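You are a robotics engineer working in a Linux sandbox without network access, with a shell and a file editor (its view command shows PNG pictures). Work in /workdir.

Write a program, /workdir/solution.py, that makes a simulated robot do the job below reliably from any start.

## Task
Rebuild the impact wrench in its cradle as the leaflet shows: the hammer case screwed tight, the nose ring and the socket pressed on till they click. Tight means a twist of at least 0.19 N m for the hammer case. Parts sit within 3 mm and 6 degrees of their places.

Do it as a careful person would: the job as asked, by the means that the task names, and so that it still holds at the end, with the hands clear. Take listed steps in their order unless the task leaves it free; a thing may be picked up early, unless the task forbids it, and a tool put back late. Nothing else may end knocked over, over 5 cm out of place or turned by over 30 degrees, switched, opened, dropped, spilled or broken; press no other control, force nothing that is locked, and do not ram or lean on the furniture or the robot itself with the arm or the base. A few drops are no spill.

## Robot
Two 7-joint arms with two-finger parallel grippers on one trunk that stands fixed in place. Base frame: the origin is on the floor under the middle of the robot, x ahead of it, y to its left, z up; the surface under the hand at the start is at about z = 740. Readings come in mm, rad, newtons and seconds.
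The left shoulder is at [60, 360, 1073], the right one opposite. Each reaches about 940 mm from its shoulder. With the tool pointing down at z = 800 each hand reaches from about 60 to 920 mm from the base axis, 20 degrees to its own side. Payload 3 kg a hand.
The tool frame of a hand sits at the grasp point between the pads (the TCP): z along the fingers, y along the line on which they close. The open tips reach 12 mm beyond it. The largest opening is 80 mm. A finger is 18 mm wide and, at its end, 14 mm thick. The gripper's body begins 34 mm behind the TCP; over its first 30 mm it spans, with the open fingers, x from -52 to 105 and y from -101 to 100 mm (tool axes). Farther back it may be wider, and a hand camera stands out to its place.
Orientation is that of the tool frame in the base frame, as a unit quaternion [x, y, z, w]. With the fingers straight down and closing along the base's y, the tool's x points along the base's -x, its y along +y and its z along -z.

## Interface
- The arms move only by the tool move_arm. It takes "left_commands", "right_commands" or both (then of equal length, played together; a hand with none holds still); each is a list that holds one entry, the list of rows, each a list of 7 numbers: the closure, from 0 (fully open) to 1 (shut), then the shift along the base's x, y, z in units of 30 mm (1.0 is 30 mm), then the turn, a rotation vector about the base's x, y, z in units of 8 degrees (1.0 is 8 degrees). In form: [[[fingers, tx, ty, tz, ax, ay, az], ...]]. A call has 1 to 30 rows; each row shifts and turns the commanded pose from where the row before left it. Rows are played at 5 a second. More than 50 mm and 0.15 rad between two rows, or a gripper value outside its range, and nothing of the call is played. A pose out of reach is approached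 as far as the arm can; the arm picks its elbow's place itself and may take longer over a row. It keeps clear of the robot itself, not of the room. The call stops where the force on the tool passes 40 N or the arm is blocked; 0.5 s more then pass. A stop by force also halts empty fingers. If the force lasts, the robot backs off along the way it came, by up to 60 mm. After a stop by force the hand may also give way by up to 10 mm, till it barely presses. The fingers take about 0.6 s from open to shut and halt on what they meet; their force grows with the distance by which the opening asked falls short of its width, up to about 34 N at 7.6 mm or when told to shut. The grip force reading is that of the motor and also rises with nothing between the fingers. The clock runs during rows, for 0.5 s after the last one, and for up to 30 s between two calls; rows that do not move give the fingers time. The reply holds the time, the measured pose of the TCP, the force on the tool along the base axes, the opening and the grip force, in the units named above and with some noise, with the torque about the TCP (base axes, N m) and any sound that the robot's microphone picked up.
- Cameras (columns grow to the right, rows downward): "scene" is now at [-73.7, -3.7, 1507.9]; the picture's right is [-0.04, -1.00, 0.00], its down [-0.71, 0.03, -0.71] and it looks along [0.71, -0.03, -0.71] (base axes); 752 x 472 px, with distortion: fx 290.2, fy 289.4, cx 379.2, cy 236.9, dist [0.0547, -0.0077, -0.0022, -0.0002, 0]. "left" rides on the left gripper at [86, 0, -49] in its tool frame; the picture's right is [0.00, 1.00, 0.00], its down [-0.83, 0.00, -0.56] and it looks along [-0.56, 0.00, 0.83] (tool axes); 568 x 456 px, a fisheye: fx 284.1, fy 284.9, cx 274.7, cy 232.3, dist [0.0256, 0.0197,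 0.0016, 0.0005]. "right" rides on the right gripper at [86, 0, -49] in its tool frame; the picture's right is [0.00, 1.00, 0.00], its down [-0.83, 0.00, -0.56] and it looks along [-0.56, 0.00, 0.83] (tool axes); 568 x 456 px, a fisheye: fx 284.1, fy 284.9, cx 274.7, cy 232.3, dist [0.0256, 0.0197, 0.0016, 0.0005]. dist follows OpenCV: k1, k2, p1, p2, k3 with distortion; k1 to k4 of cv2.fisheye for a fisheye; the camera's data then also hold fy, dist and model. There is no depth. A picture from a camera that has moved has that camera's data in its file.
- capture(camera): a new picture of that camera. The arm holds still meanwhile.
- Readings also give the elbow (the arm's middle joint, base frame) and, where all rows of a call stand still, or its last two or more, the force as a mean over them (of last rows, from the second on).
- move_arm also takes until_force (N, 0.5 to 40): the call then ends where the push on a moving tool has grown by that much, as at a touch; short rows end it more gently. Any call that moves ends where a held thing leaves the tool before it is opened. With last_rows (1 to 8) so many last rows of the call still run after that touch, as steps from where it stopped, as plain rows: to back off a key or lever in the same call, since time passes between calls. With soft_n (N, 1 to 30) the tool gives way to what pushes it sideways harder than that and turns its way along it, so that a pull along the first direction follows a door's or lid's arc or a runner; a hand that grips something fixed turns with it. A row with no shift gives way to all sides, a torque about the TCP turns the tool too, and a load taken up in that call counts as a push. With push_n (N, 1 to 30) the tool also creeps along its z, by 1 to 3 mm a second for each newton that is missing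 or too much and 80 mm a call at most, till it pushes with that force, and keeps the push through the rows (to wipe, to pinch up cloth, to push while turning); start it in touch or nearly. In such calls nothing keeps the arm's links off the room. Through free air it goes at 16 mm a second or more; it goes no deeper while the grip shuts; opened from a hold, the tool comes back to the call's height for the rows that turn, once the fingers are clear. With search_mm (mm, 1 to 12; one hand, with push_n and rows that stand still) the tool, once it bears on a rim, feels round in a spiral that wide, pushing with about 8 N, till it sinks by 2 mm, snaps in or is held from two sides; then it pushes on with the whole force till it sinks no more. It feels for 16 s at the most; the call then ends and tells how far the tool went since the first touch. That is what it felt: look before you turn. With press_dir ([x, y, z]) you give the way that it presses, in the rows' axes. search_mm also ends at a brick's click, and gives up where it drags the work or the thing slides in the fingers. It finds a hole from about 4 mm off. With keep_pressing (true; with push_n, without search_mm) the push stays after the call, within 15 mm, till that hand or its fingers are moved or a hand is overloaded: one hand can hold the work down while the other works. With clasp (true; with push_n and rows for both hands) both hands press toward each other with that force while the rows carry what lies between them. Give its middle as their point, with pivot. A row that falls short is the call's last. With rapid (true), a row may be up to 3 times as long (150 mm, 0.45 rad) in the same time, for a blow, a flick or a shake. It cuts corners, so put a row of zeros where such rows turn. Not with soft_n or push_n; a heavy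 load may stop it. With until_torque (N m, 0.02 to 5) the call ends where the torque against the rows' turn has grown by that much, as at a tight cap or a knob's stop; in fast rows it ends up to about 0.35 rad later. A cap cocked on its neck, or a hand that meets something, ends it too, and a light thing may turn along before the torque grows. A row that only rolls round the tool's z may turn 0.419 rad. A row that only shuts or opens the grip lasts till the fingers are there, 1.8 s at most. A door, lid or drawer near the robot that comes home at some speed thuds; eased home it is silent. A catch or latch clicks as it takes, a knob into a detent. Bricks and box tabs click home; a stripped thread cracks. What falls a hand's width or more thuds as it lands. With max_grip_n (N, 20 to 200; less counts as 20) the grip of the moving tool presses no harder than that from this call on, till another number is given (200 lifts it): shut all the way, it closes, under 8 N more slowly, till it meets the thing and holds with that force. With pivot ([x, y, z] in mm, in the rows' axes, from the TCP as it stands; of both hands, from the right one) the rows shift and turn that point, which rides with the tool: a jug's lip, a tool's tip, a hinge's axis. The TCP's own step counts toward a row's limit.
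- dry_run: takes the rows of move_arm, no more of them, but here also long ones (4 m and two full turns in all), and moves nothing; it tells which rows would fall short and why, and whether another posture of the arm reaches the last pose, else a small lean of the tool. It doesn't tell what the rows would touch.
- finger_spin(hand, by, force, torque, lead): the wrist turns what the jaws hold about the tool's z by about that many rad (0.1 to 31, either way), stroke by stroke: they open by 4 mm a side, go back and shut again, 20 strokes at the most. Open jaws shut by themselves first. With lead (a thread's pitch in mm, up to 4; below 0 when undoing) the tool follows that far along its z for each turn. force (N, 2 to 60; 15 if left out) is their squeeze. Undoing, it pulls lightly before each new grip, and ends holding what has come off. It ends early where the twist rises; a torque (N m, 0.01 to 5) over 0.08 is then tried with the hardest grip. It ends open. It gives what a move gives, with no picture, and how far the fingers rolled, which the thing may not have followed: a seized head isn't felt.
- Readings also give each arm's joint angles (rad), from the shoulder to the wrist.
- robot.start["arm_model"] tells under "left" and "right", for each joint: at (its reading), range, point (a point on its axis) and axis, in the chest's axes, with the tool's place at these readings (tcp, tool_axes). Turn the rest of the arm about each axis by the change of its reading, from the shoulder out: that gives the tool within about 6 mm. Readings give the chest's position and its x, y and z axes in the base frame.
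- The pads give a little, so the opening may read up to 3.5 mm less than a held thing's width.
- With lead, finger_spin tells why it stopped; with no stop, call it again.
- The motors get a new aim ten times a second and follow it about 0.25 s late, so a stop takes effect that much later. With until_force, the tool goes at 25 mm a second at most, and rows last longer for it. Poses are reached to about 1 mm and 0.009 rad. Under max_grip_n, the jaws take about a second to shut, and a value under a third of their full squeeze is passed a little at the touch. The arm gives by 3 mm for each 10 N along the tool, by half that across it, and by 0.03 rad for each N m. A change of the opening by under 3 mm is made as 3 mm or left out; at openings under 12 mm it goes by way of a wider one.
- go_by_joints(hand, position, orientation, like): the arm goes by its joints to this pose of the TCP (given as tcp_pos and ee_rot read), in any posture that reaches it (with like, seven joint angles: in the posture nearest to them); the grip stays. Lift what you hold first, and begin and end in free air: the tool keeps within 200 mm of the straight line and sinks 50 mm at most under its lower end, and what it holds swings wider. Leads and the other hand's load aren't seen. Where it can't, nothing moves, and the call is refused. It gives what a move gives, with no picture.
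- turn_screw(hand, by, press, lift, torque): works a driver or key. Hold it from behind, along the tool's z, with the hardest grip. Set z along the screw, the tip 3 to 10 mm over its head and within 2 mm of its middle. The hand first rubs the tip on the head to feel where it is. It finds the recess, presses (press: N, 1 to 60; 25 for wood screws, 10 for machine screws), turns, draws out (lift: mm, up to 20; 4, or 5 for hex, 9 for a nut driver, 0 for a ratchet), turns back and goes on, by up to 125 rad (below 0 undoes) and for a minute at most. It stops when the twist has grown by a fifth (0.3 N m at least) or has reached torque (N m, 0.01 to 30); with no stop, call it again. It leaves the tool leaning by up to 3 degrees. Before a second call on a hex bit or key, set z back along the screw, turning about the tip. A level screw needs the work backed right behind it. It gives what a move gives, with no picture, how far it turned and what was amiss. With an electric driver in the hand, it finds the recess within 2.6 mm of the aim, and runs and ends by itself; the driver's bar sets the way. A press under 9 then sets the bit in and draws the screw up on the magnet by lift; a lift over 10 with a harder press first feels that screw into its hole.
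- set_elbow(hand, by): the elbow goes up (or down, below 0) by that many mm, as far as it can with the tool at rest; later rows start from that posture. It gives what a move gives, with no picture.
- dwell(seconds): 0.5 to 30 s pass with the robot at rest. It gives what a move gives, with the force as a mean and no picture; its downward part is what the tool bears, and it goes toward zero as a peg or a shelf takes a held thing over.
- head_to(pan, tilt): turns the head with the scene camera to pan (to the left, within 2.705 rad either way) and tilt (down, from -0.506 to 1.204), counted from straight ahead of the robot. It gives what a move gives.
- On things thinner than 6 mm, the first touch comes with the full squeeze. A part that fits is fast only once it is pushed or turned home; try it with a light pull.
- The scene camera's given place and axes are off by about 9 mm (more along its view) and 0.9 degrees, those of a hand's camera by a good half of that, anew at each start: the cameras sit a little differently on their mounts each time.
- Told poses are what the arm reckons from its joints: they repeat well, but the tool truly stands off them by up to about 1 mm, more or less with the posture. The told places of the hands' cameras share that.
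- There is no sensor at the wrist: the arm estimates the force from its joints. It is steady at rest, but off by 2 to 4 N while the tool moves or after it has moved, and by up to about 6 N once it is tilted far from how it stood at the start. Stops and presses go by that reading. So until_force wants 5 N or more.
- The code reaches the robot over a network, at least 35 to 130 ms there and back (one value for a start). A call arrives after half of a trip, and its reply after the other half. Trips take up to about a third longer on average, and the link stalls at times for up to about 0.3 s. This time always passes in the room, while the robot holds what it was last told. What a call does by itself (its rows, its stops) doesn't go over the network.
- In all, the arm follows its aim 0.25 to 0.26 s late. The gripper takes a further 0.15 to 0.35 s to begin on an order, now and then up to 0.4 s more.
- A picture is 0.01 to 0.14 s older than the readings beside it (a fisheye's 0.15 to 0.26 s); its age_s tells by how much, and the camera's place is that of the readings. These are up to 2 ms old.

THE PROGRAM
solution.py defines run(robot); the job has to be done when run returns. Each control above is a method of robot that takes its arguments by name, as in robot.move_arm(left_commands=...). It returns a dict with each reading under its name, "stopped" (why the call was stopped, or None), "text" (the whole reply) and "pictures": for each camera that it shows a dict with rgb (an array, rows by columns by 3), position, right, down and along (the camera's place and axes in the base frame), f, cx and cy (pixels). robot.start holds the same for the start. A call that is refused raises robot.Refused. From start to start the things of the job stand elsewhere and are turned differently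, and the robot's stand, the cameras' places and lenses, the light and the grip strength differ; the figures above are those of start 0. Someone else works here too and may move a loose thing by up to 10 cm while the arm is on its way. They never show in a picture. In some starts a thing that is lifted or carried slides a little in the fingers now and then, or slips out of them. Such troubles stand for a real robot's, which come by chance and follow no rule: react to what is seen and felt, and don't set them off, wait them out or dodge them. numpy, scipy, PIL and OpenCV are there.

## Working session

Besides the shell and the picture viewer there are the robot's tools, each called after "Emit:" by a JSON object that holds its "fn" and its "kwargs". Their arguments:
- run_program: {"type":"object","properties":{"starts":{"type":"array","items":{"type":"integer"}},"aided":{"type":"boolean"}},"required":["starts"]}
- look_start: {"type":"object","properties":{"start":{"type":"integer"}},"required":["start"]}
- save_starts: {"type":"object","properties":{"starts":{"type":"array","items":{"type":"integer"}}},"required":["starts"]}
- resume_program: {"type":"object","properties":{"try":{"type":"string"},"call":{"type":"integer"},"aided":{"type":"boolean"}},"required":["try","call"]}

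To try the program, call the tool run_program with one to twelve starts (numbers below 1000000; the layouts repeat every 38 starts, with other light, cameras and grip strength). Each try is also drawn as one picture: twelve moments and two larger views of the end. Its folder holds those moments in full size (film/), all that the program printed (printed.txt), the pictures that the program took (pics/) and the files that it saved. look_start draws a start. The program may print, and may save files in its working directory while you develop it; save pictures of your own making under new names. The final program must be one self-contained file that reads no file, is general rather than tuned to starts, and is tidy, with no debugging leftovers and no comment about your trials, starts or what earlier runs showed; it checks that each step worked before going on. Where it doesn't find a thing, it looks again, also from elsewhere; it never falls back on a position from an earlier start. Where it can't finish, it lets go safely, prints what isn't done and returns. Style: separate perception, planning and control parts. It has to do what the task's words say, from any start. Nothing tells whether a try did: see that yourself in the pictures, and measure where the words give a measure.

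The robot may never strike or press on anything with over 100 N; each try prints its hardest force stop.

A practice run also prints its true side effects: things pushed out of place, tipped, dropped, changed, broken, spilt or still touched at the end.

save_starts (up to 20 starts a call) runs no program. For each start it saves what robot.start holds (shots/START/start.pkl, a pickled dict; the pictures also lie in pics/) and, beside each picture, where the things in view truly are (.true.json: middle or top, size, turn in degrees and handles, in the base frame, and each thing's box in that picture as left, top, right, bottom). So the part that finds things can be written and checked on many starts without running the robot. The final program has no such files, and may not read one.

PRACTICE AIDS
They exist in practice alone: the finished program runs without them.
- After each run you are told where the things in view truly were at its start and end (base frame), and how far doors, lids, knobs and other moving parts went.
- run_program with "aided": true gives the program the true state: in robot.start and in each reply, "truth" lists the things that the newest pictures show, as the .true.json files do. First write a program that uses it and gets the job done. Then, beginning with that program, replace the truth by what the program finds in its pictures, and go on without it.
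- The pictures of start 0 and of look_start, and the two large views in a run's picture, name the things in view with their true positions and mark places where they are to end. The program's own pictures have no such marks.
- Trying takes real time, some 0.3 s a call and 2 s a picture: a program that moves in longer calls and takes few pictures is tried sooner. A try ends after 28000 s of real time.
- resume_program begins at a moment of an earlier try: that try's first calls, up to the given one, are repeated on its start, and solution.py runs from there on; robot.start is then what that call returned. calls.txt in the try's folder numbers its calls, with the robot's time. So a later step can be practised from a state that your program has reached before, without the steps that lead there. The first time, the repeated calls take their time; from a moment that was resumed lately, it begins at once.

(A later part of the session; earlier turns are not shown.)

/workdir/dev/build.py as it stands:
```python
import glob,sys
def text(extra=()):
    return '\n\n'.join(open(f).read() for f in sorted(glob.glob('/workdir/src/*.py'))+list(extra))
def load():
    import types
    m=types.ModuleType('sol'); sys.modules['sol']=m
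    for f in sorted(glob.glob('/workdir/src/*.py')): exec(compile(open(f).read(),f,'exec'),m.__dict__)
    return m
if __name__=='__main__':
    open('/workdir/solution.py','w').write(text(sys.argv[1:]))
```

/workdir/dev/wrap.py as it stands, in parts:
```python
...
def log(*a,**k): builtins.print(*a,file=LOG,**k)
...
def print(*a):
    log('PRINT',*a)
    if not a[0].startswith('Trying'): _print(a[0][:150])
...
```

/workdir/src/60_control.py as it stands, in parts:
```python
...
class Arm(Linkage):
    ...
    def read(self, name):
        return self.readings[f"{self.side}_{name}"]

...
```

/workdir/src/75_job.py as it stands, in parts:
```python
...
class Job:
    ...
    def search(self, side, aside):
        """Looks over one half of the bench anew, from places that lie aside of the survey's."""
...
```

```bash
cd /workdir && python3 dev/build.py && python3 dev/lint.py solution.py -u | grep -v "attr?"; cat src/10_geometry.py; sed -n '1,/^def fit_pose/p' src/30_view.py
```

```text
unused local k in surface
unused local side in dog_edges
unused local opening in pad_edges
unused local side in pad_edges
unused local rolls in attitudes
unused local points in apart
unused local around in best_views
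unused local middle in find_board
unused local foot in find_leaflet
unused local likeness in find_parts
unused local eye in outline
unused local step in outline
unused local anvil in fit_square
unused local points in square_turn
unused local but in relief
unused local thing in screens
unused local thing in neighbours
unused local place in homes
unused local wrist in strain
unused local azimuth in best_posture
unused local relief in straight_route
unused local riders in straight_route
unused local relief in grasps
unused local arm in makeshift_grasps
unused local relief in makeshift_grasps
unused local axis in makeshift_grasps
unused local thing in best_shove
unused local arm in rests
unused local spot in rests
unused local shape in rests
unused local tilted in rests
unused local points in viewpoints
unused local held in showing
unused local point in from_above
unused local middle in wiggle
unused local first in move_together
unused local pictures in find_wrench
unused local x in find_wrench
unused local y in find_wrench
unused local bore in take_survey
unused local red in map_bench
unused local readings in __init__
unused globals []
unused attrs []
long 380 121
long 381 125
long 386 121
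long 391 123
long 760 122
long 845 123
long 1204 125
long 1212 121
long 1232 127
long 1511 122
long 1802 127
long 1895 123
long 1956 122
long 2018 121
long 2278 124
long 2293 125
long 2332 123
# ======================================================================
# Geometry
# ======================================================================

UP = np.array([0.0, 0.0, 1.0])


def unit(v):
    v = np.asarray(v, float)
    return v / (np.linalg.norm(v, axis=-1, keepdims=True) + 1e-12)


def turn(axis, degrees):
    """Rotation matrix about an axis."""
    return Rotation.from_rotvec(unit(axis) * np.radians(degrees)).as_matrix()


def swing(a, b):
    """The shortest rotation that takes direction a to direction b."""
    axis = np.cross(a, b)
    if np.linalg.norm(axis) < 1e-9:
        axis = np.cross(a, [0.3, 0.9, 0.1])
    return turn(axis, angle_between(a, b))


def angle_between(a, b):
    return float(np.degrees(np.arccos(np.clip(unit(a) @ unit(b), -1, 1))))


def heading(v):
    return float(np.degrees(np.arctan2(v[1], v[0])))


def level(degrees):
    """The level direction with this heading."""
    return np.array([np.cos(np.radians(degrees)), np.sin(np.radians(degrees)), 0.0])


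def wrap(degrees, period=360.0):
    return (degrees + period / 2) % period - period / 2


class Pose:
    """A rigid placement: rotation matrix R and position p (mm)."""

    def __init__(self, R=None, p=(0, 0, 0)):
        self.R = np.eye(3) if R is None else np.asarray(R, float)
        self.p = np.array(p, float)

    def __matmul__(self, other):
        return Pose(self.R @ other.R, self.R @ other.p + self.p)

    def __call__(self, points):
        return np.asarray(points, float) @ self.R.T + self.p

    def inv(self):
        return Pose(self.R.T, -self.R.T @ self.p)

    def local(self, points):
        return (np.asarray(points, float) - self.p) @ self.R

    def shifted(self, by):
        return Pose(self.R, self.p + by)

    def turned(self, R, about):
        return Pose(R @ self.R, R @ (self.p - about) + about)

    @property
    def axis(self):
        return self.R[:, 2]

    @property
    def tilt(self):
        return angle_between(self.axis, UP)

    @property
    def yaw(self):
        """The turn about the own axis, as it would be with the axis set upright."""
        return heading((swing(self.axis, UP) @ self.R)[:, 0])


class Shape:
    """A body made of tubes and boxes, with the edges that show in a picture.

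    tubes: (inner radius, outer radius, bottom, top[, x, y]); boxes: (middle, half sizes);
    rims: circles (radius, height[, x, y]); walls: (radius, from, radius, to[, x, y]), the
    outline of a round side; lines: further straight edges; period: the turn about z (degrees)
    after which it looks the same, 0 if it is round; clarity: how well its edges show, less than 1
    if it mirrors its surroundings.
    """

    def __init__(self, tubes=(), boxes=(), rims=(), walls=(), lines=(), box_edges=True, period=0, clarity=1.0):
        def padded(rows, n):
            return np.array([list(r) + [0] * (n - len(r)) for r in rows], float).reshape(-1, n)

        self.tubes, self.rims, self.walls = padded(tubes, 6), padded(rims, 4), padded(walls, 6)
        self.boxes = np.array(boxes, float).reshape(-1, 2, 3)
        self.lines = [np.array(line, float) for line in lines]
        for middle, half in self.boxes if box_edges else ():
            for k, a, b in product(range(3), (-1, 1), (-1, 1)):
                ends = np.roll([[-1, a, b], [1, a, b]], k, axis=1)
                self.lines.append(middle + half * ends)
        self.period, self.clarity = period, clarity
        self._edges = {}

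    def edges(self, step):
        """Points and tangents along all fixed edges, about step mm apart."""
        if step not in self._edges:
            points, tangents = [np.zeros((0, 3))], [np.zeros((0, 3))]
            for r, z, x, y in self.rims:
                n = max(8, int(2 * np.pi * r / step))
                a = (np.arange(n) + 0.5) * 2 * np.pi / n
                points.append(np.c_[x + r * np.cos(a), y + r * np.sin(a), np.full(n, z)])
                tangents.append(np.c_[-np.sin(a), np.cos(a), np.zeros(n)])
            for a, b in self.lines:
                n = max(1, int(np.linalg.norm(b - a) / step))
                points.append(a + (b - a) * ((np.arange(n) + 1) / (n + 1))[:, None])
                tangents.append(np.tile(unit(b - a), (n, 1)))
            self._edges[step] = np.vstack(points), np.vstack(tangents)
        return self._edges[step]

    def outline(self, eye, step):
        """The edge points and tangents that are seen from eye (in the shape's own frame)."""
        points, tangents = ([e] for e in self.edges(step))
        for r0, z0, r1, z1, x, y in self.walls:
            away = np.hypot(eye[0] - x, eye[1] - y)
            cosine = (r0 + (r1 - r0) * (eye[2] - z0) / (z1 - z0)) / max(away, 1e-6)
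            if abs(cosine) > 0.9:
                continue
            n = max(1, int((z1 - z0) / step))
            for side in (-1, 1):
                a = np.arctan2(eye[1] - y, eye[0] - x) + side * np.arccos(cosine)
                low = np.array([x + r0 * np.cos(a), y + r0 * np.sin(a), z0])
                high = np.array([x + r1 * np.cos(a), y + r1 * np.sin(a), z1])
                points.append(low + (high - low) * ((np.arange(n) + 0.5) / n)[:, None])
                tangents.append(np.tile(unit(high - low), (n, 1)))
        points, tangents = np.vstack(points), np.vstack(tangents)
        seen = ~self.hides(points, eye, -0.35)
        return points[seen], tangents[seen]

    def hides(self, points, eye, grow=0.0):
        """For each point: does the shape, grown by some mm, lie between it and the eye?"""
        ray = eye - points + 1e-7
        hidden = np.zeros(len(points), bool)
        if len(self.tubes):
            r_in, r_out, z0, z1, x, y = self.tubes.T[:, :, None]
            ta, tb = (z0 - grow - points[:, 2]) / ray[:, 2], (z1 + grow - points[:, 2]) / ray[:, 2]
            px, py = points[:, 0] - x, points[:, 1] - y
            a = ray[:, 0] ** 2 + ray[:, 1] ** 2
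            nearest = -(px * ray[:, 0] + py * ray[:, 1]) / a
            miss = px * px + py * py - nearest * nearest * a
            outer = np.sqrt(np.maximum((r_out + grow) ** 2 - miss, 0) / a)
            inner = np.sqrt(np.maximum(np.where(r_in > 0, (r_in - grow) ** 2, 0) - miss, 0) / a)
            first = np.maximum(np.maximum(np.minimum(ta, tb), nearest - outer), 0)
            last = np.minimum(np.minimum(np.maximum(ta, tb), nearest + outer), 1)
            in_wall = (first < nearest - inner) | (last > nearest + inner)
            hidden |= ((last > first) & in_wall).any(0)
        if len(self.boxes):
            middle, half = self.boxes[:, :1], self.boxes[:, 1:] + grow
            ta, tb = (middle - half - points) / ray, (middle + half - points) / ray
            first = np.maximum(np.minimum(ta, tb).max(-1), 0)
            hidden |= (np.minimum(np.maximum(ta, tb).min(-1), 1) > first).any(0)
        return hidden

    def distance(self, points):
        """How far each point is outside the shape (below 0: inside)."""
        best = np.full(len(points), np.inf)
        if len(self.tubes):
            r_in, r_out, z0, z1, x, y = self.tubes.T[:, :, None]
            r = np.hypot(points[:, 0] - x, points[:, 1] - y)
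            a = np.maximum(r - r_out, np.where(r_in > 0, r_in - r, -np.inf))
            b = np.maximum(points[:, 2] - z1, z0 - points[:, 2])
            outside = np.hypot(np.maximum(a, 0), np.maximum(b, 0))
            best = (outside + np.minimum(np.maximum(a, b), 0)).min(0)
        if len(self.boxes):
            q = np.abs(points - self.boxes[:, :1]) - self.boxes[:, 1:]
            outside = np.linalg.norm(np.maximum(q, 0), axis=-1)
            best = np.minimum(best, (outside + np.minimum(q.max(-1), 0)).min(0))
        return best

    def surface(self, step):
        """Points all over the shape, step mm apart at most."""
        def span(low, high):
            return np.linspace(low, high, 2 + int((high - low) / step))

        points = []
        for r_in, r_out, z0, z1, x, y in self.tubes:
            for r, z in [(r_out, z) for z in span(z0, z1)] + list(product(span(r_in, r_out)[:-1], (z0, z1))):
                a = np.linspace(0, 2 * np.pi, 6 + int(2 * np.pi * r / step), endpoint=False)
                points.append(np.c_[x + r * np.cos(a), y + r * np.sin(a), np.full(len(a), z)])
        for middle, half in self.boxes:
            for k in range(3):
                sides = [(-h, h) if i == k else span(-h, h) for i, h in enumerate(half)]
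                points.append(middle + np.stack(np.meshgrid(*sides), -1).reshape(-1, 3))
        return np.unique(np.vstack(points).round(3), axis=0)

    @cached_property
    def skin(self):
        return self.surface(4.0)

    @cached_property
    def coarse_skin(self):
        return self.surface(12.0)

    @cached_property
    def fine_skin(self):
        return self.surface(1.9)

    @cached_property
    def height(self):
        return float(self.skin[:, 2].max())

    @cached_property
    def middle(self):
        return (self.skin[:, 2].min() + self.height) / 2 * UP

    @cached_property
    def radius(self):
        return float(np.linalg.norm(self.skin - self.middle, axis=1).max())
# ======================================================================
# Perception: pictures and edge fitting
# ======================================================================

class View:
    """One picture of a hand's fisheye camera, with where the camera and the tool stood."""

    def __init__(self, picture, opening, mount):
        self.rgb = picture["rgb"]
        self.focal = np.array([picture["f"], picture["fy"]])
        self.centre = np.array([picture["cx"], picture["cy"]])
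        self.dist = np.array(picture["dist"], float)
        axes = np.array([picture["right"], picture["down"], picture["along"]]).T
        told = Pose(Rotation.from_matrix(axes).as_matrix(), picture["position"])
        self.tool = told @ NOMINAL_MOUNT.inv()
        self.opening, self.table_tone, self.misfit = opening, np.zeros(3), np.zeros(3)
        self.remount(mount)

    def remount(self, mount):
        self.camera = self.tool @ mount
        self.eye = self.camera.p

    def shift(self, by):
        self.tool, self.camera, self.eye = self.tool.shifted(by), self.camera.shifted(by), self.eye + by

    def _stretch(self, angle):
        a2, k = angle * angle, self.dist
        return 1 + a2 * (k[0] + a2 * (k[1] + a2 * (k[2] + a2 * k[3])))

    def project(self, points):
        q = self.camera.local(points)
        r = np.hypot(q[..., 0], q[..., 1]) + 1e-9
        angle = np.arctan2(r, q[..., 2])
        return q[..., :2] * (angle * self._stretch(angle) / r)[..., None] * self.focal + self.centre

    def rays(self, pixels):
        """Unit directions in the camera's own axes."""
        m = (np.asarray(pixels, float) - self.centre) / self.focal
        r = np.linalg.norm(m, axis=-1) + 1e-12
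        angle = r
        for _ in range(8):
            angle = r / self._stretch(angle)
        return np.concatenate([m * (np.sin(angle) / r)[..., None], np.cos(angle)[..., None]], -1)

    def framed(self, pixels, margin=6):
        """Which pixels lie in the picture, clear of its dark corners and of the gripper's body?"""
        height, width = self.rgb.shape[:2]
        u, v = pixels[..., 0], pixels[..., 1]
        body = height - 45 - 35 * ((u - self.centre[0]) / (width / 2)) ** 2
        return ((u > margin) & (u < width - margin) & (v > margin) & (v < body)
                & (np.linalg.norm(pixels - self.centre, axis=-1) < 305))

    def shows(self, points):
        """Which points are in the picture and not behind the fingers?"""
        covered = fingers(self.opening).hides(self.tool.local(points), self.tool.local(self.eye), 1.0)
        return self.framed(self.project(points)) & ~covered

    @cached_property
    def smooth(self):
        return cv2.GaussianBlur(self.rgb.astype(np.float32), (0, 0), 0.6)

    def edge_offsets(self, pixels, normals, reach):
        """Along each normal, the way (pixels) to the likeliest edge and how clear it is (0 to 1)."""
        steps = np.arange(-np.ceil(reach) - 1, np.ceil(reach) + 1.1, 0.5)
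        across = pixels[:, None] + steps[:, None] * normals[:, None]
        along = (normals[:, ::-1] * [1, -1])[:, None]
        profile = sum(sample(self.smooth, across + k * along, cv2.INTER_CUBIC) for k in (-1.3, 0, 1.3)) / 3
        slope = np.linalg.norm(profile[:, 2:] - profile[:, :-2], axis=-1) / np.sqrt(3)
        left, mid, right = slope[:, :-2], slope[:, 1:-1], slope[:, 2:]
        contrast = mid / (profile[:, 2:-2].mean(-1) + 25)
        clear = contrast ** 2 / (contrast ** 2 + 0.06 ** 2)
        rank = ((mid >= left) & (mid > right)) * clear * contrast ** 0.3 * np.exp(-(steps[2:-2] / reach) ** 2)
        at = np.arange(len(pixels)), rank.argmax(1)
        bend = np.minimum(left[at] + right[at] - 2 * mid[at], -1e-6)
        shift = np.clip((left[at] - right[at]) / (2 * bend), -0.5, 0.5)
        return steps[2:-2][at[1]] + 0.5 * shift, clear[at] * (rank[at] > 0)


def sample(image, pixels, how=cv2.INTER_LINEAR):
    """The image's values at a 2-D array of pixel places."""
    pixels = np.asarray(pixels, np.float32)
    return cv2.remap(image, pixels[..., 0], pixels[..., 1], how, borderMode=cv2.BORDER_REPLICATE)


def disc(radius):
    """A round kernel."""
    a = np.arange(-int(radius), int(radius) + 1)
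    return (np.hypot(a, a[:, None]) <= radius + 0.3).astype(np.uint8)


def screened(view, points, screens, grow=0.5):
    """Which points are hidden by one of the screens, solids given as (shape, pose)?"""
    hidden = np.zeros(len(points), bool)
    for shape, pose in screens:
        if shape is not PALM or np.linalg.norm(pose.p - view.tool.p) > 10:
            hidden |= shape.hides(pose.local(points), pose.local(view.eye), grow)
    return hidden


def visible_edges(view, shape, pose, step, screens=()):
    """Points, pixels and picture normals of the shape's edges that the view shows."""
    points, tangents = shape.outline(pose.local(view.eye), step)
    points, tangents = pose(points), tangents @ pose.R.T
    keep = view.shows(points) & (np.abs(np.sum(tangents * unit(points - view.eye), 1)) < 0.96)
    keep &= ~screened(view, points, screens)
    points, tangents = points[keep], tangents[keep]
    pixels = view.project(points)
    along = unit(view.project(points + 0.1 * tangents) - pixels)
    return points, pixels, along[:, ::-1] * [1, -1]


def pixel_rates(view, points, pixels, normals):
    """How far each edge moves along its normal (pixels) for 1 mm along the base's axes."""
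    moved = view.project(points + 0.1 * np.eye(3)[:, None])
    return np.sum((moved - pixels) * normals, -1).T / 0.1


@dataclass
class Fit:
    """A pose found in pictures; score is the share of the shape's edges that were seen there."""
    pose: Pose
    score: float


def fit_pose(views, shape, start, shift=(9, 9, 9), twist=(30, 30, 30), axes=np.eye(3), screens=(),
```

```bash
cd /workdir && cat src/35_calib.py src/40_search.py src/45_scene.py
```

```text
# ======================================================================
# Perception: how the camera sits on the hand
# ======================================================================

def reading_errors(views):
    """Splits the views' misfits with the tool's readings into a shift that turns with the tool and a fixed one."""
    rows = np.vstack([np.c_[view.tool.R @ NOMINAL_MOUNT.R, np.eye(3)] for view in views])
    misfits, slack = np.concatenate([view.misfit for view in views]), np.array([0.1, 0.1, 3, 0.7, 0.7, 0.7])
    found = np.linalg.solve(rows.T @ rows + np.diag((0.16 / slack) ** 2), rows.T @ misfits)
    return NOMINAL_MOUNT.R @ found[:3], found[3:]


def top_view(view, box, height):
    """The picture laid flat on a level plane (1 pixel a mm) and where that is trustworthy."""
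    x, y = np.meshgrid(np.arange(box[0], box[1]), np.arange(box[2], box[3]), indexing="ij")
    points = np.dstack([x, y, np.full(x.shape, height)]).astype(float)
    pixels = view.project(points)
    slant = np.sum((points - view.eye) ** 2, -1) / abs(view.eye[2] - height)
    good = view.framed(pixels) & (pixels[..., 1] < view.centre[1] + 65) & (slant < 480)
    return sample(view.smooth, pixels), good


def match_bench(views, box, height, span, half=13):
    """Marks on the bench that two views share: rows of (view, view, ray, ray)."""
    flats, matches = [], []
    for view in views:
        flat, good = top_view(view, box, height)
        grey = np.log(flat.mean(-1) + 8)
        grey = cv2.GaussianBlur(grey, (0, 0), 1) - cv2.GaussianBlur(grey, (0, 0), 5)
        good = cv2.erode(good.astype(np.uint8), np.ones((2 * half + 9,) * 2, np.uint8))
        good[:half + span], good[-half - span:], good[:, :half + span], good[:, -half - span:] = 0, 0, 0, 0
        flats.append((grey, good))
    for i, (grey, good) in enumerate(flats):
        corners = cv2.goodFeaturesToTrack(np.clip(grey, -0.12, 0.12), 120, 0.02, 12, mask=good, blockSize=13)
        for c, r in [] if corners is None else corners[:, 0].astype(int):
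            patch, wide = grey[r - half:r + half + 1, c - half:c + half + 1], half + span
            for j, (other, other_good) in enumerate(flats):
                if j == i or not other_good[r, c]:
                    continue
                around = other[r - wide:r + wide + 1, c - wide:c + wide + 1]
                peak = sharp_peak(cv2.matchTemplate(around, patch, cv2.TM_CCOEFF_NORMED))
                if peak is not None:
                    here = np.array([box[0] + r, box[2] + c, height], float)
                    there = here + [*(peak - span), 0]
                    rays = unit(views[i].camera.local(here)), unit(views[j].camera.local(there))
                    matches.append((i, j, *rays[0], *rays[1]))
    return np.array(matches).reshape(-1, 8)


def sharp_peak(likeness):
    """The place of a high and pointed peak, finer than a pixel, or None."""
    a, b = np.unravel_index(likeness.argmax(), likeness.shape)
    if likeness[a, b] < 0.8 or min(a, b) == 0 or max(a, b) == len(likeness) - 1:
        return None
    n = likeness[a - 1:a + 2, b - 1:b + 2].astype(float)
    mixed = (n[2, 2] + n[0, 0] - n[0, 2] - n[2, 0]) / 4
    bend = -np.array([[n[0, 1] + n[2, 1] - 2 * n[1, 1], mixed], [mixed, n[1, 0] + n[1, 2] - 2 * n[1, 1]]])
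    if np.linalg.eigvalsh(bend)[0] < 0.015:
        return None
    fine = np.linalg.solve(bend, [(n[2, 1] - n[0, 1]) / 2, (n[1, 2] - n[1, 0]) / 2])
    return np.array([a, b]) + fine if np.abs(fine).max() <= 1 else None


def adjust_bundle(views, matches, mount, slack):
    """The mount, within slack (mm) of the given one, and the small errors of the told tool poses
    that make matching rays meet. Returns the mount, the cameras' poses and the marks' heights."""
    first, second = matches[:, 0].astype(int), matches[:, 1].astype(int)
    tools = np.array([v.tool.R for v in views]), np.array([v.tool.p for v in views])
    scale = np.r_[slack, [0.01] * 3, np.tile([0.3] * 3 + [0.0008] * 3, len(views))]

    def place(x):
        x = (x * scale).reshape(-1, 6)
        new = Pose(Rotation.from_rotvec(x[0, 3:]).as_matrix() @ mount.R, mount.p + x[0, :3])
        R = Rotation.from_rotvec(x[1:, 3:]).as_matrix() @ tools[0] @ new.R
        p = tools[1] + tools[0] @ new.p + x[1:, :3]
        a = np.einsum("nij,nj->ni", R[first], matches[:, 2:5])
        b = np.einsum("nij,nj->ni", R[second], matches[:, 5:8])
        base, normal = p[second] - p[first], np.cross(a, b)
        far = np.sum(np.cross(base, b) * normal, 1) / np.sum(normal ** 2, 1)
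        return new, R, p, np.sum(base * unit(normal), 1), p[first, 2] + a[:, 2] * far

    def errors(x):
        gap = place(x)[3] / 0.3
        return np.r_[gap / (1 + gap ** 2) ** 0.25, x]

    new, R, p, gap, heights = place(least_squares(errors, np.zeros(len(scale))).x)
    return new, [Pose(*pair) for pair in zip(R, p)], heights[np.abs(gap) < 0.5]


def pad_edges(opening):
    """Points and tangents on three edges of each finger pad, in the tool's frame."""
    rows = []
    for side in (-1, 1):
        rows += [(8.75, side * (opening / 2 + y), 9.7, 0, 1, 0) for y in np.arange(2.5, 8.6)]
        rows += [(-8.75, side * (opening / 2 + y), -5.4, 0, 1, 0) for y in np.arange(2.5, 6.6)]
        rows += [(8.75, side * (opening / 2 + 9.3), z, 0, 0, 1) for z in np.arange(-3.5, 8.6, 1.5)]
    return np.array(rows)[:, :3], np.array(rows)[:, 3:]


def seat_on_fingers(views, mount):
    """Shifts the mount until the fingers are where the pictures show them; also gives the score."""
    def measure(trial, reach):
        rows, gaps, clear = [], [], []
        for view in views:
            view.remount(trial)
            points, tangents = pad_edges(view.opening)
            points, pixels = view.tool(points), view.project(view.tool(points))
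            normals = unit(view.project(points + 0.1 * tangents @ view.tool.R.T) - pixels)[:, ::-1] * [1, -1]
            gap, strength = view.edge_offsets(pixels, normals, reach)
            rows.append(-pixel_rates(view, points, pixels, normals) @ view.tool.R)
            gaps.append(gap)
            clear.append(strength)
        return np.vstack(rows), np.concatenate(gaps), np.concatenate(clear)

    def score(trial, reach):
        _, gaps, clear = measure(trial, reach)
        return float(np.mean(clear * np.exp(-(gaps / (0.6 * reach)) ** 2)))

    mount = max((mount.shifted((0, 0, dz)) for dz in np.arange(-16, 16.1)), key=lambda m: score(m, 4))
    for reach in (6, 4, 3, 2, 2):
        rows, gaps, clear = measure(mount, reach)
        weighted = rows.T * clear / (1 + (gaps / (0.5 * reach)) ** 2) ** 2
        mount = mount.shifted(np.linalg.solve(weighted @ rows + np.eye(3), weighted @ gaps))
    return mount, score(mount, 1.5)


def calibrate(views, box, height):
    """Finds the camera's mount and the bench's height, and corrects the views. None if unsure."""
    matches = match_bench(views, box, height, 18)
    if len(matches) < 60:
        return None
    mount, _, _ = adjust_bundle(views, matches, NOMINAL_MOUNT, (6, 6, 0.1))
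    mount, _ = seat_on_fingers(views, mount)
    matches = match_bench(views, box, height, 7)
    if len(matches) < 60:
        return None
    mount, _, _ = adjust_bundle(views, matches, mount, (0.5, 0.5, 0.1))
    mount, score = seat_on_fingers(views, mount)
    _, cameras, heights = adjust_bundle(views, matches, mount, (0.01, 0.01, 0.01))
    for view, camera in zip(views, cameras):
        view.tool = camera @ mount.inv()
        view.remount(mount)
    levels = np.arange(height - 6, height + 6, 0.1)[:, None]
    votes = sum(np.exp(-((heights - levels - up) / 0.4) ** 2).sum(1) for up in (0, BOARD_THICKNESS))
    return (mount, float(levels[votes.argmax(), 0])) if score > 0.45 else None
# ======================================================================
# Perception: searching for a part
# ======================================================================

class Patch:
    """The edges that a view shows around a point, at 1 pixel a mm, sorted by their direction."""

    DIRECTIONS = 12

    def __init__(self, view, middle, half):
        ahead = unit(middle - view.eye)
        across = unit(np.cross(ahead, view.camera.R[:, 1]))
        self.frame = Pose(np.array([across, np.cross(ahead, across), ahead]).T, view.eye)
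        self.depth, self.half = np.linalg.norm(middle - view.eye), half
        u, v = np.meshgrid(*[np.arange(-half, half + 1.0)] * 2)
        pixels = view.project(self.frame(np.dstack([u, v, np.full(u.shape, self.depth)])))
        image = sample(view.smooth, pixels, cv2.INTER_CUBIC)
        dx, dy = (cv2.Sobel(image, -1, *order) / 8 for order in ((1, 0), (0, 1)))
        xx, xy, yy = (dx * dx).mean(-1), (dx * dy).mean(-1), (dy * dy).mean(-1)
        angle = 0.5 * np.arctan2(2 * xy, xx - yy)
        slope = np.sqrt(xx + yy)
        step, grid = np.dstack([np.cos(angle), np.sin(angle)]), np.dstack([u, v]) + half
        crest = (slope >= sample(slope, grid + step)) & (slope >= sample(slope, grid - step))
        contrast = slope / (image.mean(-1) + 25)
        clear = crest * view.framed(pixels) * contrast / (contrast + 0.05)
        layers = []
        for k in range(self.DIRECTIONS):
            layer = (255 * clear * np.cos(angle - k * np.pi / self.DIRECTIONS) ** 12).astype(np.uint8)
            layers.append(cv2.GaussianBlur(cv2.dilate(layer, np.ones((3, 3), np.uint8)), (0, 0), 1.1))
        self.layers = np.array(layers)

    def project(self, points):
        q = self.frame.local(points)
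        return q[..., :2] * self.depth / q[..., 2:] + self.half

    def votes(self, points, tangents, span):
        """How well (0 to 255) each set of edge points meets edges, for shifts of -span to span pixels in twos."""
        pixels = self.project(points)
        along = self.project(points + tangents) - pixels
        layer = np.rint(np.arctan2(along[..., 0], -along[..., 1]) * self.DIRECTIONS / np.pi).astype(int) % self.DIRECTIONS
        windows = sliding_window_view(self.layers, (2 * span + 1,) * 2, (1, 2))[..., ::2, ::2]
        corner = np.clip(np.rint(pixels).astype(int) - span, 0, windows.shape[1] - 1)
        return windows[layer, corner[..., 1], corner[..., 0]].sum(1, dtype=np.uint16) // points.shape[1]


@lru_cache(maxsize=None)
def aspect(shape, slant, bearing, count=56):
    """Evenly spread edge points (from the middle) and tangents, as seen from one direction."""
    sight = turn(UP, bearing) @ turn((0, 1, 0), slant) @ UP
    points, tangents = shape.outline(shape.middle + 280 * sight, 0.8)
    seen_length = np.cumsum(np.linalg.norm(np.cross(tangents, sight), axis=1))
    chosen = np.searchsorted(seen_length, (np.arange(count) + 0.5) / count * seen_length[-1])
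    return np.array([points[chosen] - shape.middle, tangents[chosen]]) @ turn(UP, bearing)


@lru_cache(maxsize=None)
def attitudes(part, tumbled):
    """The ways in which a part may be turned at rest; a tumbled one may also be upside down."""
    shape = part.shape
    tilts = [0, 8, 15, 22, 29] + [tilt + more for tilt in part.lying_tilts for more in (-10, 0, 11)]
    if tumbled:
        tilts += [40, 52] + [tilt + more for tilt in part.lying_tilts for more in (-23, 23)]
        tilts += [180, 170, 160, 150] * (not part.two_way)
    spacing, found = np.clip(260 / shape.radius, 6, 12), []
    for tilt in tilts:
        rolls = np.arange(0, shape.period or 1, 20) if part is not ANVIL or not 60 < tilt < 120 else [0]
        ways = np.linspace(0, 360, max(1, round(360 * np.sin(np.radians(tilt)) / spacing)), endpoint=False)
        found += [turn(UP, way) @ turn((0, 1, 0), tilt) @ turn(UP, roll) for way in ways for roll in rolls]
    return np.array(found)


def rough_poses(views, shape, turns, middles, shifts, count=3):
    """The likeliest poses among the turns, each with its middle moved by one of the shifts.

    The first three differ in their axes, further ones in their axes or their places.
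    """
    axes, span = turns[:, :, 2], 2 * int(0.45 * np.linalg.norm(shifts, axis=1).max() + 1.5)
    half = int(1.1 * shape.radius + np.linalg.norm(middles - middles.mean(0), axis=1).max() / 2) + span + 6
    total = np.zeros((len(turns), len(shifts)), np.uint16)
    for view in views:
        patch = Patch(view, middles.mean(0), half)
        sight = unit(view.eye - middles)
        own = np.einsum("nij,ni->nj", turns, sight)
        slants = 6 * np.rint(np.degrees(np.arccos(own[:, 2])) / 6).astype(int)
        bearings = 10 * np.rint(np.degrees(np.arctan2(own[:, 1], own[:, 0])) / 10).astype(int) % (shape.period or 10)
        edges = np.array([aspect(shape, *key) for key in zip(slants.tolist(), bearings.tolist())])
        side = unit(np.cross(axes, sight))
        frames = np.stack([np.cross(side, axes), side, axes], 1)
        votes = patch.votes(edges[:, 0] @ frames + middles[:, None], edges[:, 1] @ frames, span)
        cell = np.clip(np.rint((patch.project(middles.mean(0) + shifts) - patch.half + span) / 2), 0, span).astype(int)
        total += votes[:, cell[:, 1], cell[:, 0]]
    best, fresh, found = total.max(1), np.ones(len(turns), bool), []
    for rank in range(count):
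        k = np.argmax(best * (fresh | (rank > 2)))
        shift, alike = shifts[total[k].argmax()], axes @ axes[k] > 0.97
        pose = Pose(turns[k], middles[k] + shift - turns[k] @ shape.middle)
        found.append(Fit(pose, best[k] / (255 * len(views) * shape.clarity)))
        total[np.ix_(alike, np.linalg.norm(shifts - shift, axis=1) < 4)] = 0
        best[alike], fresh[alike] = total[alike].max(1), False
    return found


def resting_poses(views, shape, turns, around, lows, reach, count=3):
    """Rough poses with the middle within reach (mm) of around and the lowest point at one of the lows."""
    drops = -((shape.skin - shape.middle) @ turns[:, 2].T).min(0)
    middles = np.c_[np.tile(around[:2], (len(turns), 1)), np.mean(lows) + drops]
    steps = np.arange(-reach, reach + 0.1, 1.5)
    shifts = np.stack(np.meshgrid(steps, steps, lows - np.mean(lows)), -1).reshape(-1, 3)
    return rough_poses(views, shape, turns, middles, shifts, count)


def tones(rgb):
    """Brightness, warmth and yellowness, each on a log scale."""
    r, g, b = np.moveaxis(np.log(np.maximum(rgb, 0) + 6), -1, 0)
    return np.stack([(r + g + b) / 3, r - b, g - (r + b) / 2], -1)


def tone_match(views, part, pose, screens=()):
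    """How well (0 to 1) the colour inside the part's outline suits the part."""
    shape, seen = part.shape, [np.zeros((0, 3))]
    middle, spread = pose(shape.middle), np.linspace(-1.3, 1.3, 32) * shape.radius
    for view in views:
        ahead = unit(middle - view.eye)
        across = unit(np.cross(ahead, view.camera.R[:, 1]))
        points = middle + ahead * shape.radius + spread[:, None, None] * across + spread[:, None] * np.cross(ahead, across)
        points = points.reshape(-1, 3)
        points = points[shape.hides(pose.local(points), pose.local(view.eye), -0.8) & view.shows(points)]
        if screens and len(points):
            along = points[:, None] + unit(view.eye - points)[:, None] * np.arange(2.2 * shape.radius, 0, -1.5)[:, None]
            inside = shape.distance(pose.local(along.reshape(-1, 3))).reshape(len(points), -1) < 0.5
            points = along[np.arange(len(points)), inside.argmax(1)]
            points = points[~screened(view, points, screens)]
        if len(points):
            seen.append(tones(sample(view.smooth, view.project(points)[None]))[0] - view.table_tone)
    seen = np.vstack(seen)
    if not len(seen):
        return 0.0
    off = part.tone_gap(np.median(seen, 0), (0.5, 0.3, 0.12), 0.3)
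    return float(np.exp(-0.5 * max(off - 1.3, 0) ** 2))


def credit(views, part, pose):
    """How believable (0 to 1) a pose is by the part's colour, its way up and its depth in the table."""
    sunk = TABLE - pose(part.shape.skin)[:, 2].min()
    upturned = pose.tilt > 130 and not part.two_way
    return tone_match(views, part, pose) * np.clip(1.5 - sunk / 4, 0, 1) * (0.85 if upturned else 1)


def apart(part, pose, solids):
    """How believable (0 to 1) a pose is by how much of the part would be inside these solids."""
    points = pose(part.shape.skin)
    inside = np.any([shape.distance(place.local(points)) < -1.5 for shape, place in solids], 0)
    return float(np.clip(2 - 10 * inside.mean(), 0.3, 1))


def best_views(views, point, size, count=5):
    """The nearest views that show all within size (mm) of the point."""
    around = point + size * np.array([[0, 0, 0], [1, 0, 0], [-1, 0, 0], [0, 1, 0], [0, -1, 0]])
    showing = [view for view in views if view.shows(around).all() and np.linalg.norm(view.eye - point) < 450]
    return sorted(showing, key=lambda view: np.linalg.norm(view.eye - point))[:count]


def match_part(views, part, around, lows, tumbled, screens, count=3):
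    """A few fits of a part whose middle is near around; their scores include the colour."""
    fits, reach = [], 12 if part.shape.radius < 40 else 21
    for rough in resting_poses(views, part.shape, attitudes(part, tumbled), around, lows, reach, count):
        if rough.score * tone_match(views, part, rough.pose) > 0.2:
            fit = fit_pose(views, part.shape, rough.pose, (3, 3, 3), (8, 8, 8), screens=screens,
                           reaches=(4, 3, 2, 1.5, 1.5), step=2.0)
            fits.append(Fit(fit.pose, fit.score * credit(views, part, fit.pose)))
    return fits
# ======================================================================
# Perception: the bench as a whole
# ======================================================================

@dataclass(eq=False)
class Thing:
    """A part and where it is. If it is held, then that is in the tool's frame, and width is the gap of the fingers."""
    part: Part
    pose: Pose
    score: float = 1.0
    width: float = None

    def __post_init__(self):
        self.width = self.width or self.part.waist[0]

    @property
    def middle(self):
        return self.pose(self.part.shape.middle)

    @property
    def solid(self):
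        return self.part.shape, self.pose

    @property
    def upturned(self):
        return Thing(self.part, self.pose @ Pose(turn((1, 0, 0), 180), self.part.shape.height * UP), self.score)

    def overlaps(self, other):
        inside = self.part.shape.distance(self.pose.local(other.pose(other.part.shape.skin))) < 1.0
        between = np.linalg.norm(self.middle - other.middle)
        return inside.mean() > 0.15 or between < 0.6 * max(self.part.shape.radius, other.part.shape.radius)


def red_middle(views):
    """Roughly the middle of the red wrench, or None."""
    middles = []
    for view in views:
        r, g, b = np.moveaxis(view.smooth + 4, -1, 0)
        rays = view.rays(np.argwhere((r > 2.1 * g) & (g < 1.13 * b) & (r > 45))[:, ::-1]) @ view.camera.R.T
        rays = rays[rays[:, 2] < -0.2]
        points = view.eye + rays * (TABLE + RIM_HEIGHT - view.eye[2]) / rays[:, 2:]
        points = points[np.linalg.norm(points[:, :2], axis=1) < 1100]
        if len(points) > 400:
            middles.append(np.median(points, 0))
    return np.mean(middles, 0) if middles else None


def find_housing(views, red):
    """The fit of the housing's bore; the cradle's long sides tell how it is turned."""
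    around = red - RED_FROM_BORE * level(0)
    near = best_views(views, around, 10)
    if len(near) < 2:
        return Fit(Pose(), 0.0)
    lows = TABLE + RIM_HEIGHT + HOUSING.skin[:, 2].min() + np.array([-1.0, 0.0, 1.0])
    rough = resting_poses(near, HOUSING, np.eye(3)[None], around, lows, 39, 1)[0]
    bore = fit_pose(near, HOUSING, rough.pose, (3, 3, 3), (0.01, 0.01, 0.01))
    plates = [fit_pose(near, BASE_PLATE, Pose(turn(UP, yaw), bore.pose.p), (0.1, 1, 0.3), (0.01, 0.01, 2),
                       reaches=(5, 3, 1.5), step=5) for yaw in range(-18, 19, 2)]
    return Fit(Pose(max(plates, key=lambda fit: fit.score).pose.R, bore.pose.p), bore.score)


class Chart:
    """The tones that several views show on a level plane, on a grid of 2 mm."""

    def __init__(self, views, box, height, screens=()):
        x, y = np.meshgrid(np.arange(box[0], box[1], 2.0), np.arange(box[2], box[3], 2.0), indexing="ij")
        self.points = np.dstack([x, y, np.full(x.shape, height)])
        layers = []
        for view in views:
            layer = tones(sample(view.smooth, view.project(self.points))) - view.table_tone
            seen = np.linalg.norm(self.points - view.eye, axis=-1) < 400
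            seen[seen] = view.shows(self.points[seen])
            seen[seen] = ~screened(view, self.points[seen], screens, 4)
            layer[~seen] = np.nan
            layers.append(layer)
        self.layers = np.array(layers)
        self.count = np.isfinite(self.layers[..., 0]).sum(0)
        self.tone = self.median(self.layers)

    def median(self, layers):
        """The median over the views that show a cell, 0 where none does."""
        index = (np.maximum(self.count - 1, 0) // 2).reshape(1, *self.count.shape, *[1] * (layers.ndim - 3))
        return np.nan_to_num(np.take_along_axis(np.sort(layers, 0), index, 0)[0])

    def at(self, image, points):
        """The values of a map on this grid at some points, 0 beyond its border."""
        return sample(np.pad(image.astype(np.float32), 1), (points[..., 1::-1] - self.points[0, 0, 1::-1]) / 2 + 1)

    def under(self, shape, pose, margin):
        """The cells that a solid covers."""
        cells = np.rint((pose(shape.fine_skin)[:, :2] - self.points[0, 0, :2]) / 2).astype(int)
        cells = cells[((cells >= 0) & (cells < self.count.shape)).all(1)]
        cover = np.zeros(self.count.shape, np.uint8)
        cover[cells[:, 0], cells[:, 1]] = 1
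        return cv2.dilate(cover, disc(margin / 2)) > 0

    def table_tone(self):
        """The commonest tone, which is the table's."""
        seen = self.tone[self.count > 1]
        return np.median(seen[seen[:, 0] < np.percentile(seen[:, 0], 75)], 0)


TONE_SPREAD = np.array([0.3, 0.13, 0.06])


def half_chart(views, housing, side):
    """A chart of one half of the bench, at about the height of its board."""
    x, y, _ = housing.p
    return Chart(views, (x - 180, x + 335, *sorted(y + SIDES[side] * np.array([20, 560]))), TABLE + 6)


def find_board(views, chart, shape):
    """The fit of a parts board, which is paler and warmer than the table."""
    pale = (chart.tone[..., 0] > 0.22) & (chart.tone[..., 1] > 0.08)
    cover = cv2.blur(pale.astype(np.float32), (105, 125), borderType=cv2.BORDER_CONSTANT)
    middle = chart.points[np.unravel_index(cover.argmax(), cover.shape)]
    starts = [Pose(turn(UP, yaw), (*middle[:2], TABLE)) for yaw in (-10, -5, 0, 5, 10)]
    return max((fit_pose(views, shape, start, (20, 20, 0.1), (0.01, 0.01, 5), reaches=(12, 9, 6, 3, 1.5), step=8)
                for start in starts), key=lambda fit: fit.score)


def find_leaflet(charts, housing):
    """The pose of the leaflet's stand, from the line where the table's tone gives way to paper."""
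    def foot(x, yaw):
        line = np.array([x, housing.p[1], TABLE]) + np.arange(-400, 400, 4)[:, None] * level(yaw + 90)
        beside = line + np.array([3, 6, 9, -3, -6, -9])[:, None, None] * level(yaw)
        steps = sum(chart.at(paper, beside) for chart, paper in zip(charts, papers))
        contrast = np.convolve(np.sum(steps[:3] - steps[3:], 0) - 1, np.ones(LEAFLET_WIDTH // 4), "same")
        return Fit(Pose(turn(UP, yaw) @ turn((0, 1, 0), -LEAFLET_SLOPE), line[50 + contrast[50:-50].argmax()]),
                   contrast[50:-50].max())

    papers = [(chart.tone[..., 0] > 0.25) & (chart.tone[..., 1] < 0.08) for chart in charts]
    feet = [foot(housing.p[0] + x, yaw) for x, yaw in product(range(200, 340, 3), range(-24, 25, 2))]
    return max(feet, key=lambda fit: fit.score).pose


def oddness(chart, grounds, solids):
    """For each cell, how unlike the bare table, board or cradle it looks; 0 under the known solids."""
    covered = np.any([chart.under(*solid, 7) for solid in solids], 0)
    off = np.linalg.norm(chart.layers / TONE_SPREAD, axis=-1)
    for ground in grounds:
        on = chart.under(*ground, 0)
        if np.sum(on & ~covered & (chart.count > 1)) > 200:
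            tone = np.median(chart.tone[on & ~covered & (chart.count > 1)], 0)
            own, on = np.linalg.norm((chart.layers - tone) / TONE_SPREAD, axis=-1), on.astype(np.uint8)
            off = np.where(cv2.erode(on, disc(2)), own, np.where(cv2.dilate(on, disc(2)), np.minimum(off, own), off))
    glitter = chart.median(np.abs(chart.layers[..., 0] - chart.tone[..., 0])) / 0.2
    return (np.clip(chart.median(off) + glitter - 1.0, 0, 2.5) * (chart.count > 1) * ~covered).astype(np.float32)


def find_parts(views, chart, odd, wanted, tumbled, wrench):
    """The wanted parts at the odd places of the chart. Shiny ones may not show their own colours there."""
    def coloured(part):
        return np.minimum(odd, 1) * (part.tone_gap(chart.tone, (0.6, 0.35, 0.14)) < 1.6)

    def stark(_):
        return np.clip(odd - 1.2, 0, 1)

    def doubtful():
        return Counter(wanted) - Counter(thing.part for thing in choose_things(guesses, wanted) if thing.score > 0.42)

    guesses = []
    for likeness in (coloured, stark):
        weights, left = {part: likeness(part) for part in doubtful()}, odd.copy()
        for thing in choose_things(guesses, wanted):
            left[chart.under(*thing.solid, 8) & (thing.score > 0.42)] = 0
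        for _ in range(45):
            blurred = cv2.GaussianBlur(left, (0, 0), 2.5)
            if blurred.max() < 0.3 or not doubtful():
                break
            spot, here = chart.points[np.unravel_index(blurred.argmax(), blurred.shape)], []
            for part, weight in weights.items():
                around = gather(chart.points, weight * (left > 0), spot, part.shape.radius)
                here += [] if around is None else guess_part(views, part, around, tumbled, wrench)
            guesses += here
            left[np.linalg.norm(chart.points - spot, axis=-1) < 14] = 0
            best = max(here, key=lambda thing: thing.score, default=None)
            if best and best.score > 0.38:
                left[chart.under(*best.solid, 8 + 0.2 * best.part.shape.height)] = 0
    return choose_things(guesses, wanted)


def guess_part(views, part, around, tumbled, wrench):
    """A list of the best fit, if there is one, of a part that lies around a point beside the wrench (solids)."""
    near, lows = best_views(views, around, 0.5 * part.shape.radius), TABLE + np.arange(0, 19, 1.5)
    fits = match_part(near, part, around, lows, tumbled, wrench) if len(near) > 1 else []
    things = [Thing(part, fit.pose, fit.score * apart(part, fit.pose, wrench)) for fit in fits]
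    return [thing for thing in sorted(things, key=lambda thing: thing.score)[-1:]
            if np.linalg.norm((thing.middle - wrench[0][1].p)[:2]) > 35]


def gather(points, weights, spot, radius):
    """The middle of the weights near the spot, or None if they are too few for a thing of this size."""
    for size in (1.7, 1.25, 1.1):
        near = weights * (np.linalg.norm(points - spot, axis=-1) < size * radius)
        if 4 * near.sum() < 0.2 * radius ** 2:
            return None
        spot = np.tensordot(near, points, 2) / near.sum()
    return spot


def choose_things(guesses, wanted):
    """The best guesses that do not overlap, no more of a kind than are wanted."""
    chosen = []
    for guess in sorted(guesses, key=lambda thing: -thing.score):
        room = wanted.count(guess.part) - sum(thing.part is guess.part for thing in chosen)
        if guess.score > 0.28 and room > 0 and not any(guess.overlaps(thing) for thing in chosen):
            chosen.append(guess)
    return chosen
```

```bash
cd /workdir/dev && cat > t64.py <<'E'
import glob,re,numpy as np
from collections import defaultdict
R=defaultdict(list); N=0
for d in sorted(glob.glob('/workdir/runs/0[2-9][0-9]_*')):
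    try: L=open(d+'/log.txt',errors='ignore').read().split('\n')
    except: continue
    N+=any('housing [' in l for l in L[:80]); step=None; drop=None
    for i,l in enumerate(L):
        m=re.match(r'STEP (\d+) (.*?) call',l)
        if m: step=m[2]
        if 'do not hold' in l and 'MISHAP' in l:
            if drop: R[drop].append(d[-10:].replace('start','')+':?')
            drop=step; z=next((re.search(r'\[ *([-\d.]+) +([-\d.]+) +([-\d.]+) *\]',k) for k in L[i-3:i][::-1] if k.startswith('   #')),None)
        m=re.match(r'  rec (.*?) \[ *([-\d.]+) +([-\d.]+) +([-\d.]+) *\] t([\d.]+).* s(.*)',l)
        if m and drop and float(m[6])>0.36 and drop.startswith(m[1]):
            R[drop].append(f"{d.split('/')[-1].replace('start','')}:t{float(m[5]):.0f}(from z{float(z[3]):.0f})"); drop=None
    if drop: R[drop].append(d.split('/')[-1].replace('start','')+':lost')
print(N,'runs')
for k,v in R.items(): print(k,*v)
E
python3 t64.py
```

```text
69 runs
rotor 020_0:t0(from z834) 023_8:t89(from z800) 027_18:t90(from z813) 029_2:t92(from z810) 029_7:t89(from z755) 032_14:t103(from z762) 035_26:t92(from z784) 036_32:t89(from z844) 037_33:t91(from z789) 039_48:t92(from z852)
cam shaft 020_0:t0(from z839) 030_27:t13(from z892) 030_27:t112(from z880) 030_27:lost 032_20:t0(from z802) 039_58:t0(from z819) 039_58:t17(from z806)
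nose ring 023_8:t19(from z759) 023_8:t19(from z760) 023_8:t17(from z759) 023_8:t16(from z760) 023_8:t14(from z759) 023_8:t14(from z760) 023_8:t13(from z758) 023_8:lost 029_4:t0(from z762) 029_5:t0(from z761) 033_23:t0(from z763)
planet carrier 026_8:t26(from z874)
planet gear 027_0:t0(from z790) 029_3:t0(from z796) 029_4:t0(from z799) 029_4:t0(from z795) 030_9:t0(from z817) 032_20:t0(from z817) 032_3:t0(from z812) 033_31:t0(from z789) 036_31:t0(from z842)
socket 027_0:t0(from z991) 033_24:t88(from z985) 033_31:lost 039_53:t91(from z990)
hammer case 027_18:t91(from z822) 027_18:t91(from z818) 029_5:t84(from z813) 039_58:t91(from z836)
stator 030_1:t0(from z813) 033_20:t18(from z818)
anvil 030_1:t94(from z908) 036_31:t0(from z797)
bearing plate 030_13:t0(from z804) 033_24:t0(from z802)
spring 030_6:t0(from z798)
ring gear 037_29:t13(from z849)
hammer 037_29:t0(from z819)
```

```bash
cd /workdir && awk 'length>120{print FILENAME": "$0}' src/*.py
```

```text
src/20_models.py:     tubes=[(10.1, 13.6, 1, 21)], rims=[(13.5, 1.2), (13.5, 20.8), (10.1, 20.9), (10, 1.5)], walls=[(13.9, 2, 13.9, 20)]),
src/20_models.py:     tone=(-0.5, -1.23, -0.1), waist=(27.6, 1, 21), holds=(16,), seat=24.2, mate="cam shaft", rests=(0, 25, 90), two_way=True)
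src/20_models.py:     tone=(-1.15, -0.26, -0.04), waist=(46.6, 0, 22), holds=(18,), seat=34.5, mate="cam shaft", yaw=90, rests=(0, 25, 90))
src/20_models.py:     tone=(-0.35, -0.05, 0.0), waist=(17.6, 7, 30), holds=(23,), seat=56.7, fall=3, mate="cam shaft", yaw=90, rests=(0, 96))
src/40_search.py:         layer = np.rint(np.arctan2(along[..., 0], -along[..., 1]) * self.DIRECTIONS / np.pi).astype(int) % self.DIRECTIONS
src/40_search.py:         points = middle + ahead * shape.radius + spread[:, None, None] * across + spread[:, None] * np.cross(ahead, across)
src/48_close.py:         fit = fit_pose(views, part.shape, start, give * np.array([0.2, 0.08, 0.15]), (0.3, 0.5 * give, 1.5), tool.R, screens)
src/48_close.py:         return fit_pose(views[:1], part.shape, thing.pose, (0.1,) * 3, (0.1,) * 3, screens=screens, reaches=(1.5,)).score
src/48_close.py:     return max((refit(views, start, screens, (0.7, 0.7, 0.3), (0.1, 0.1, 6)) for start in starts), key=lambda seen: seen.score)
src/50_space.py:             step = (rates @ np.linalg.solve(rates.transpose(0, 2, 1) @ rates + 1e-3 * np.eye(6), miss[..., None]))[..., 0]
src/55_plan.py:         if relief.gap(points + shift, 2) > -2.5 and not any(blocked(tool.shifted(shift / n), opening, relief) for n in (1, 2)):
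src/55_plan.py:     merit = np.minimum(room - radius, 45) - np.abs(reach - 600) / 4 + np.minimum(chart.points[..., 1] - relief.wall_y, 230)
src/60_control.py:         front = self.load.pose(self.load.part.shape.coarse_skin) if self.load else fingers(round(self.asked_opening)).skin
src/60_control.py:         return self.move(top, still=1) and all(self.swing_to(*stop) for stop in route.stops) and self.move(goal, still=4)
src/75_job.py:                 self.go(arm, self.relief(arm, unseen).raised(survey_pose(side, self.bench.housing.p + aside, stop)), unseen)
src/75_job.py:         """Tells whether a lost or badly set part lies on the work; if not, makes sure that the tallest part still stands."""
src/75_job.py:         contact, planned = (pad_contact(seen.part, seen.pose.inv() @ pose) for pose in (arm.pose.shifted(tool.axis), tool))
```

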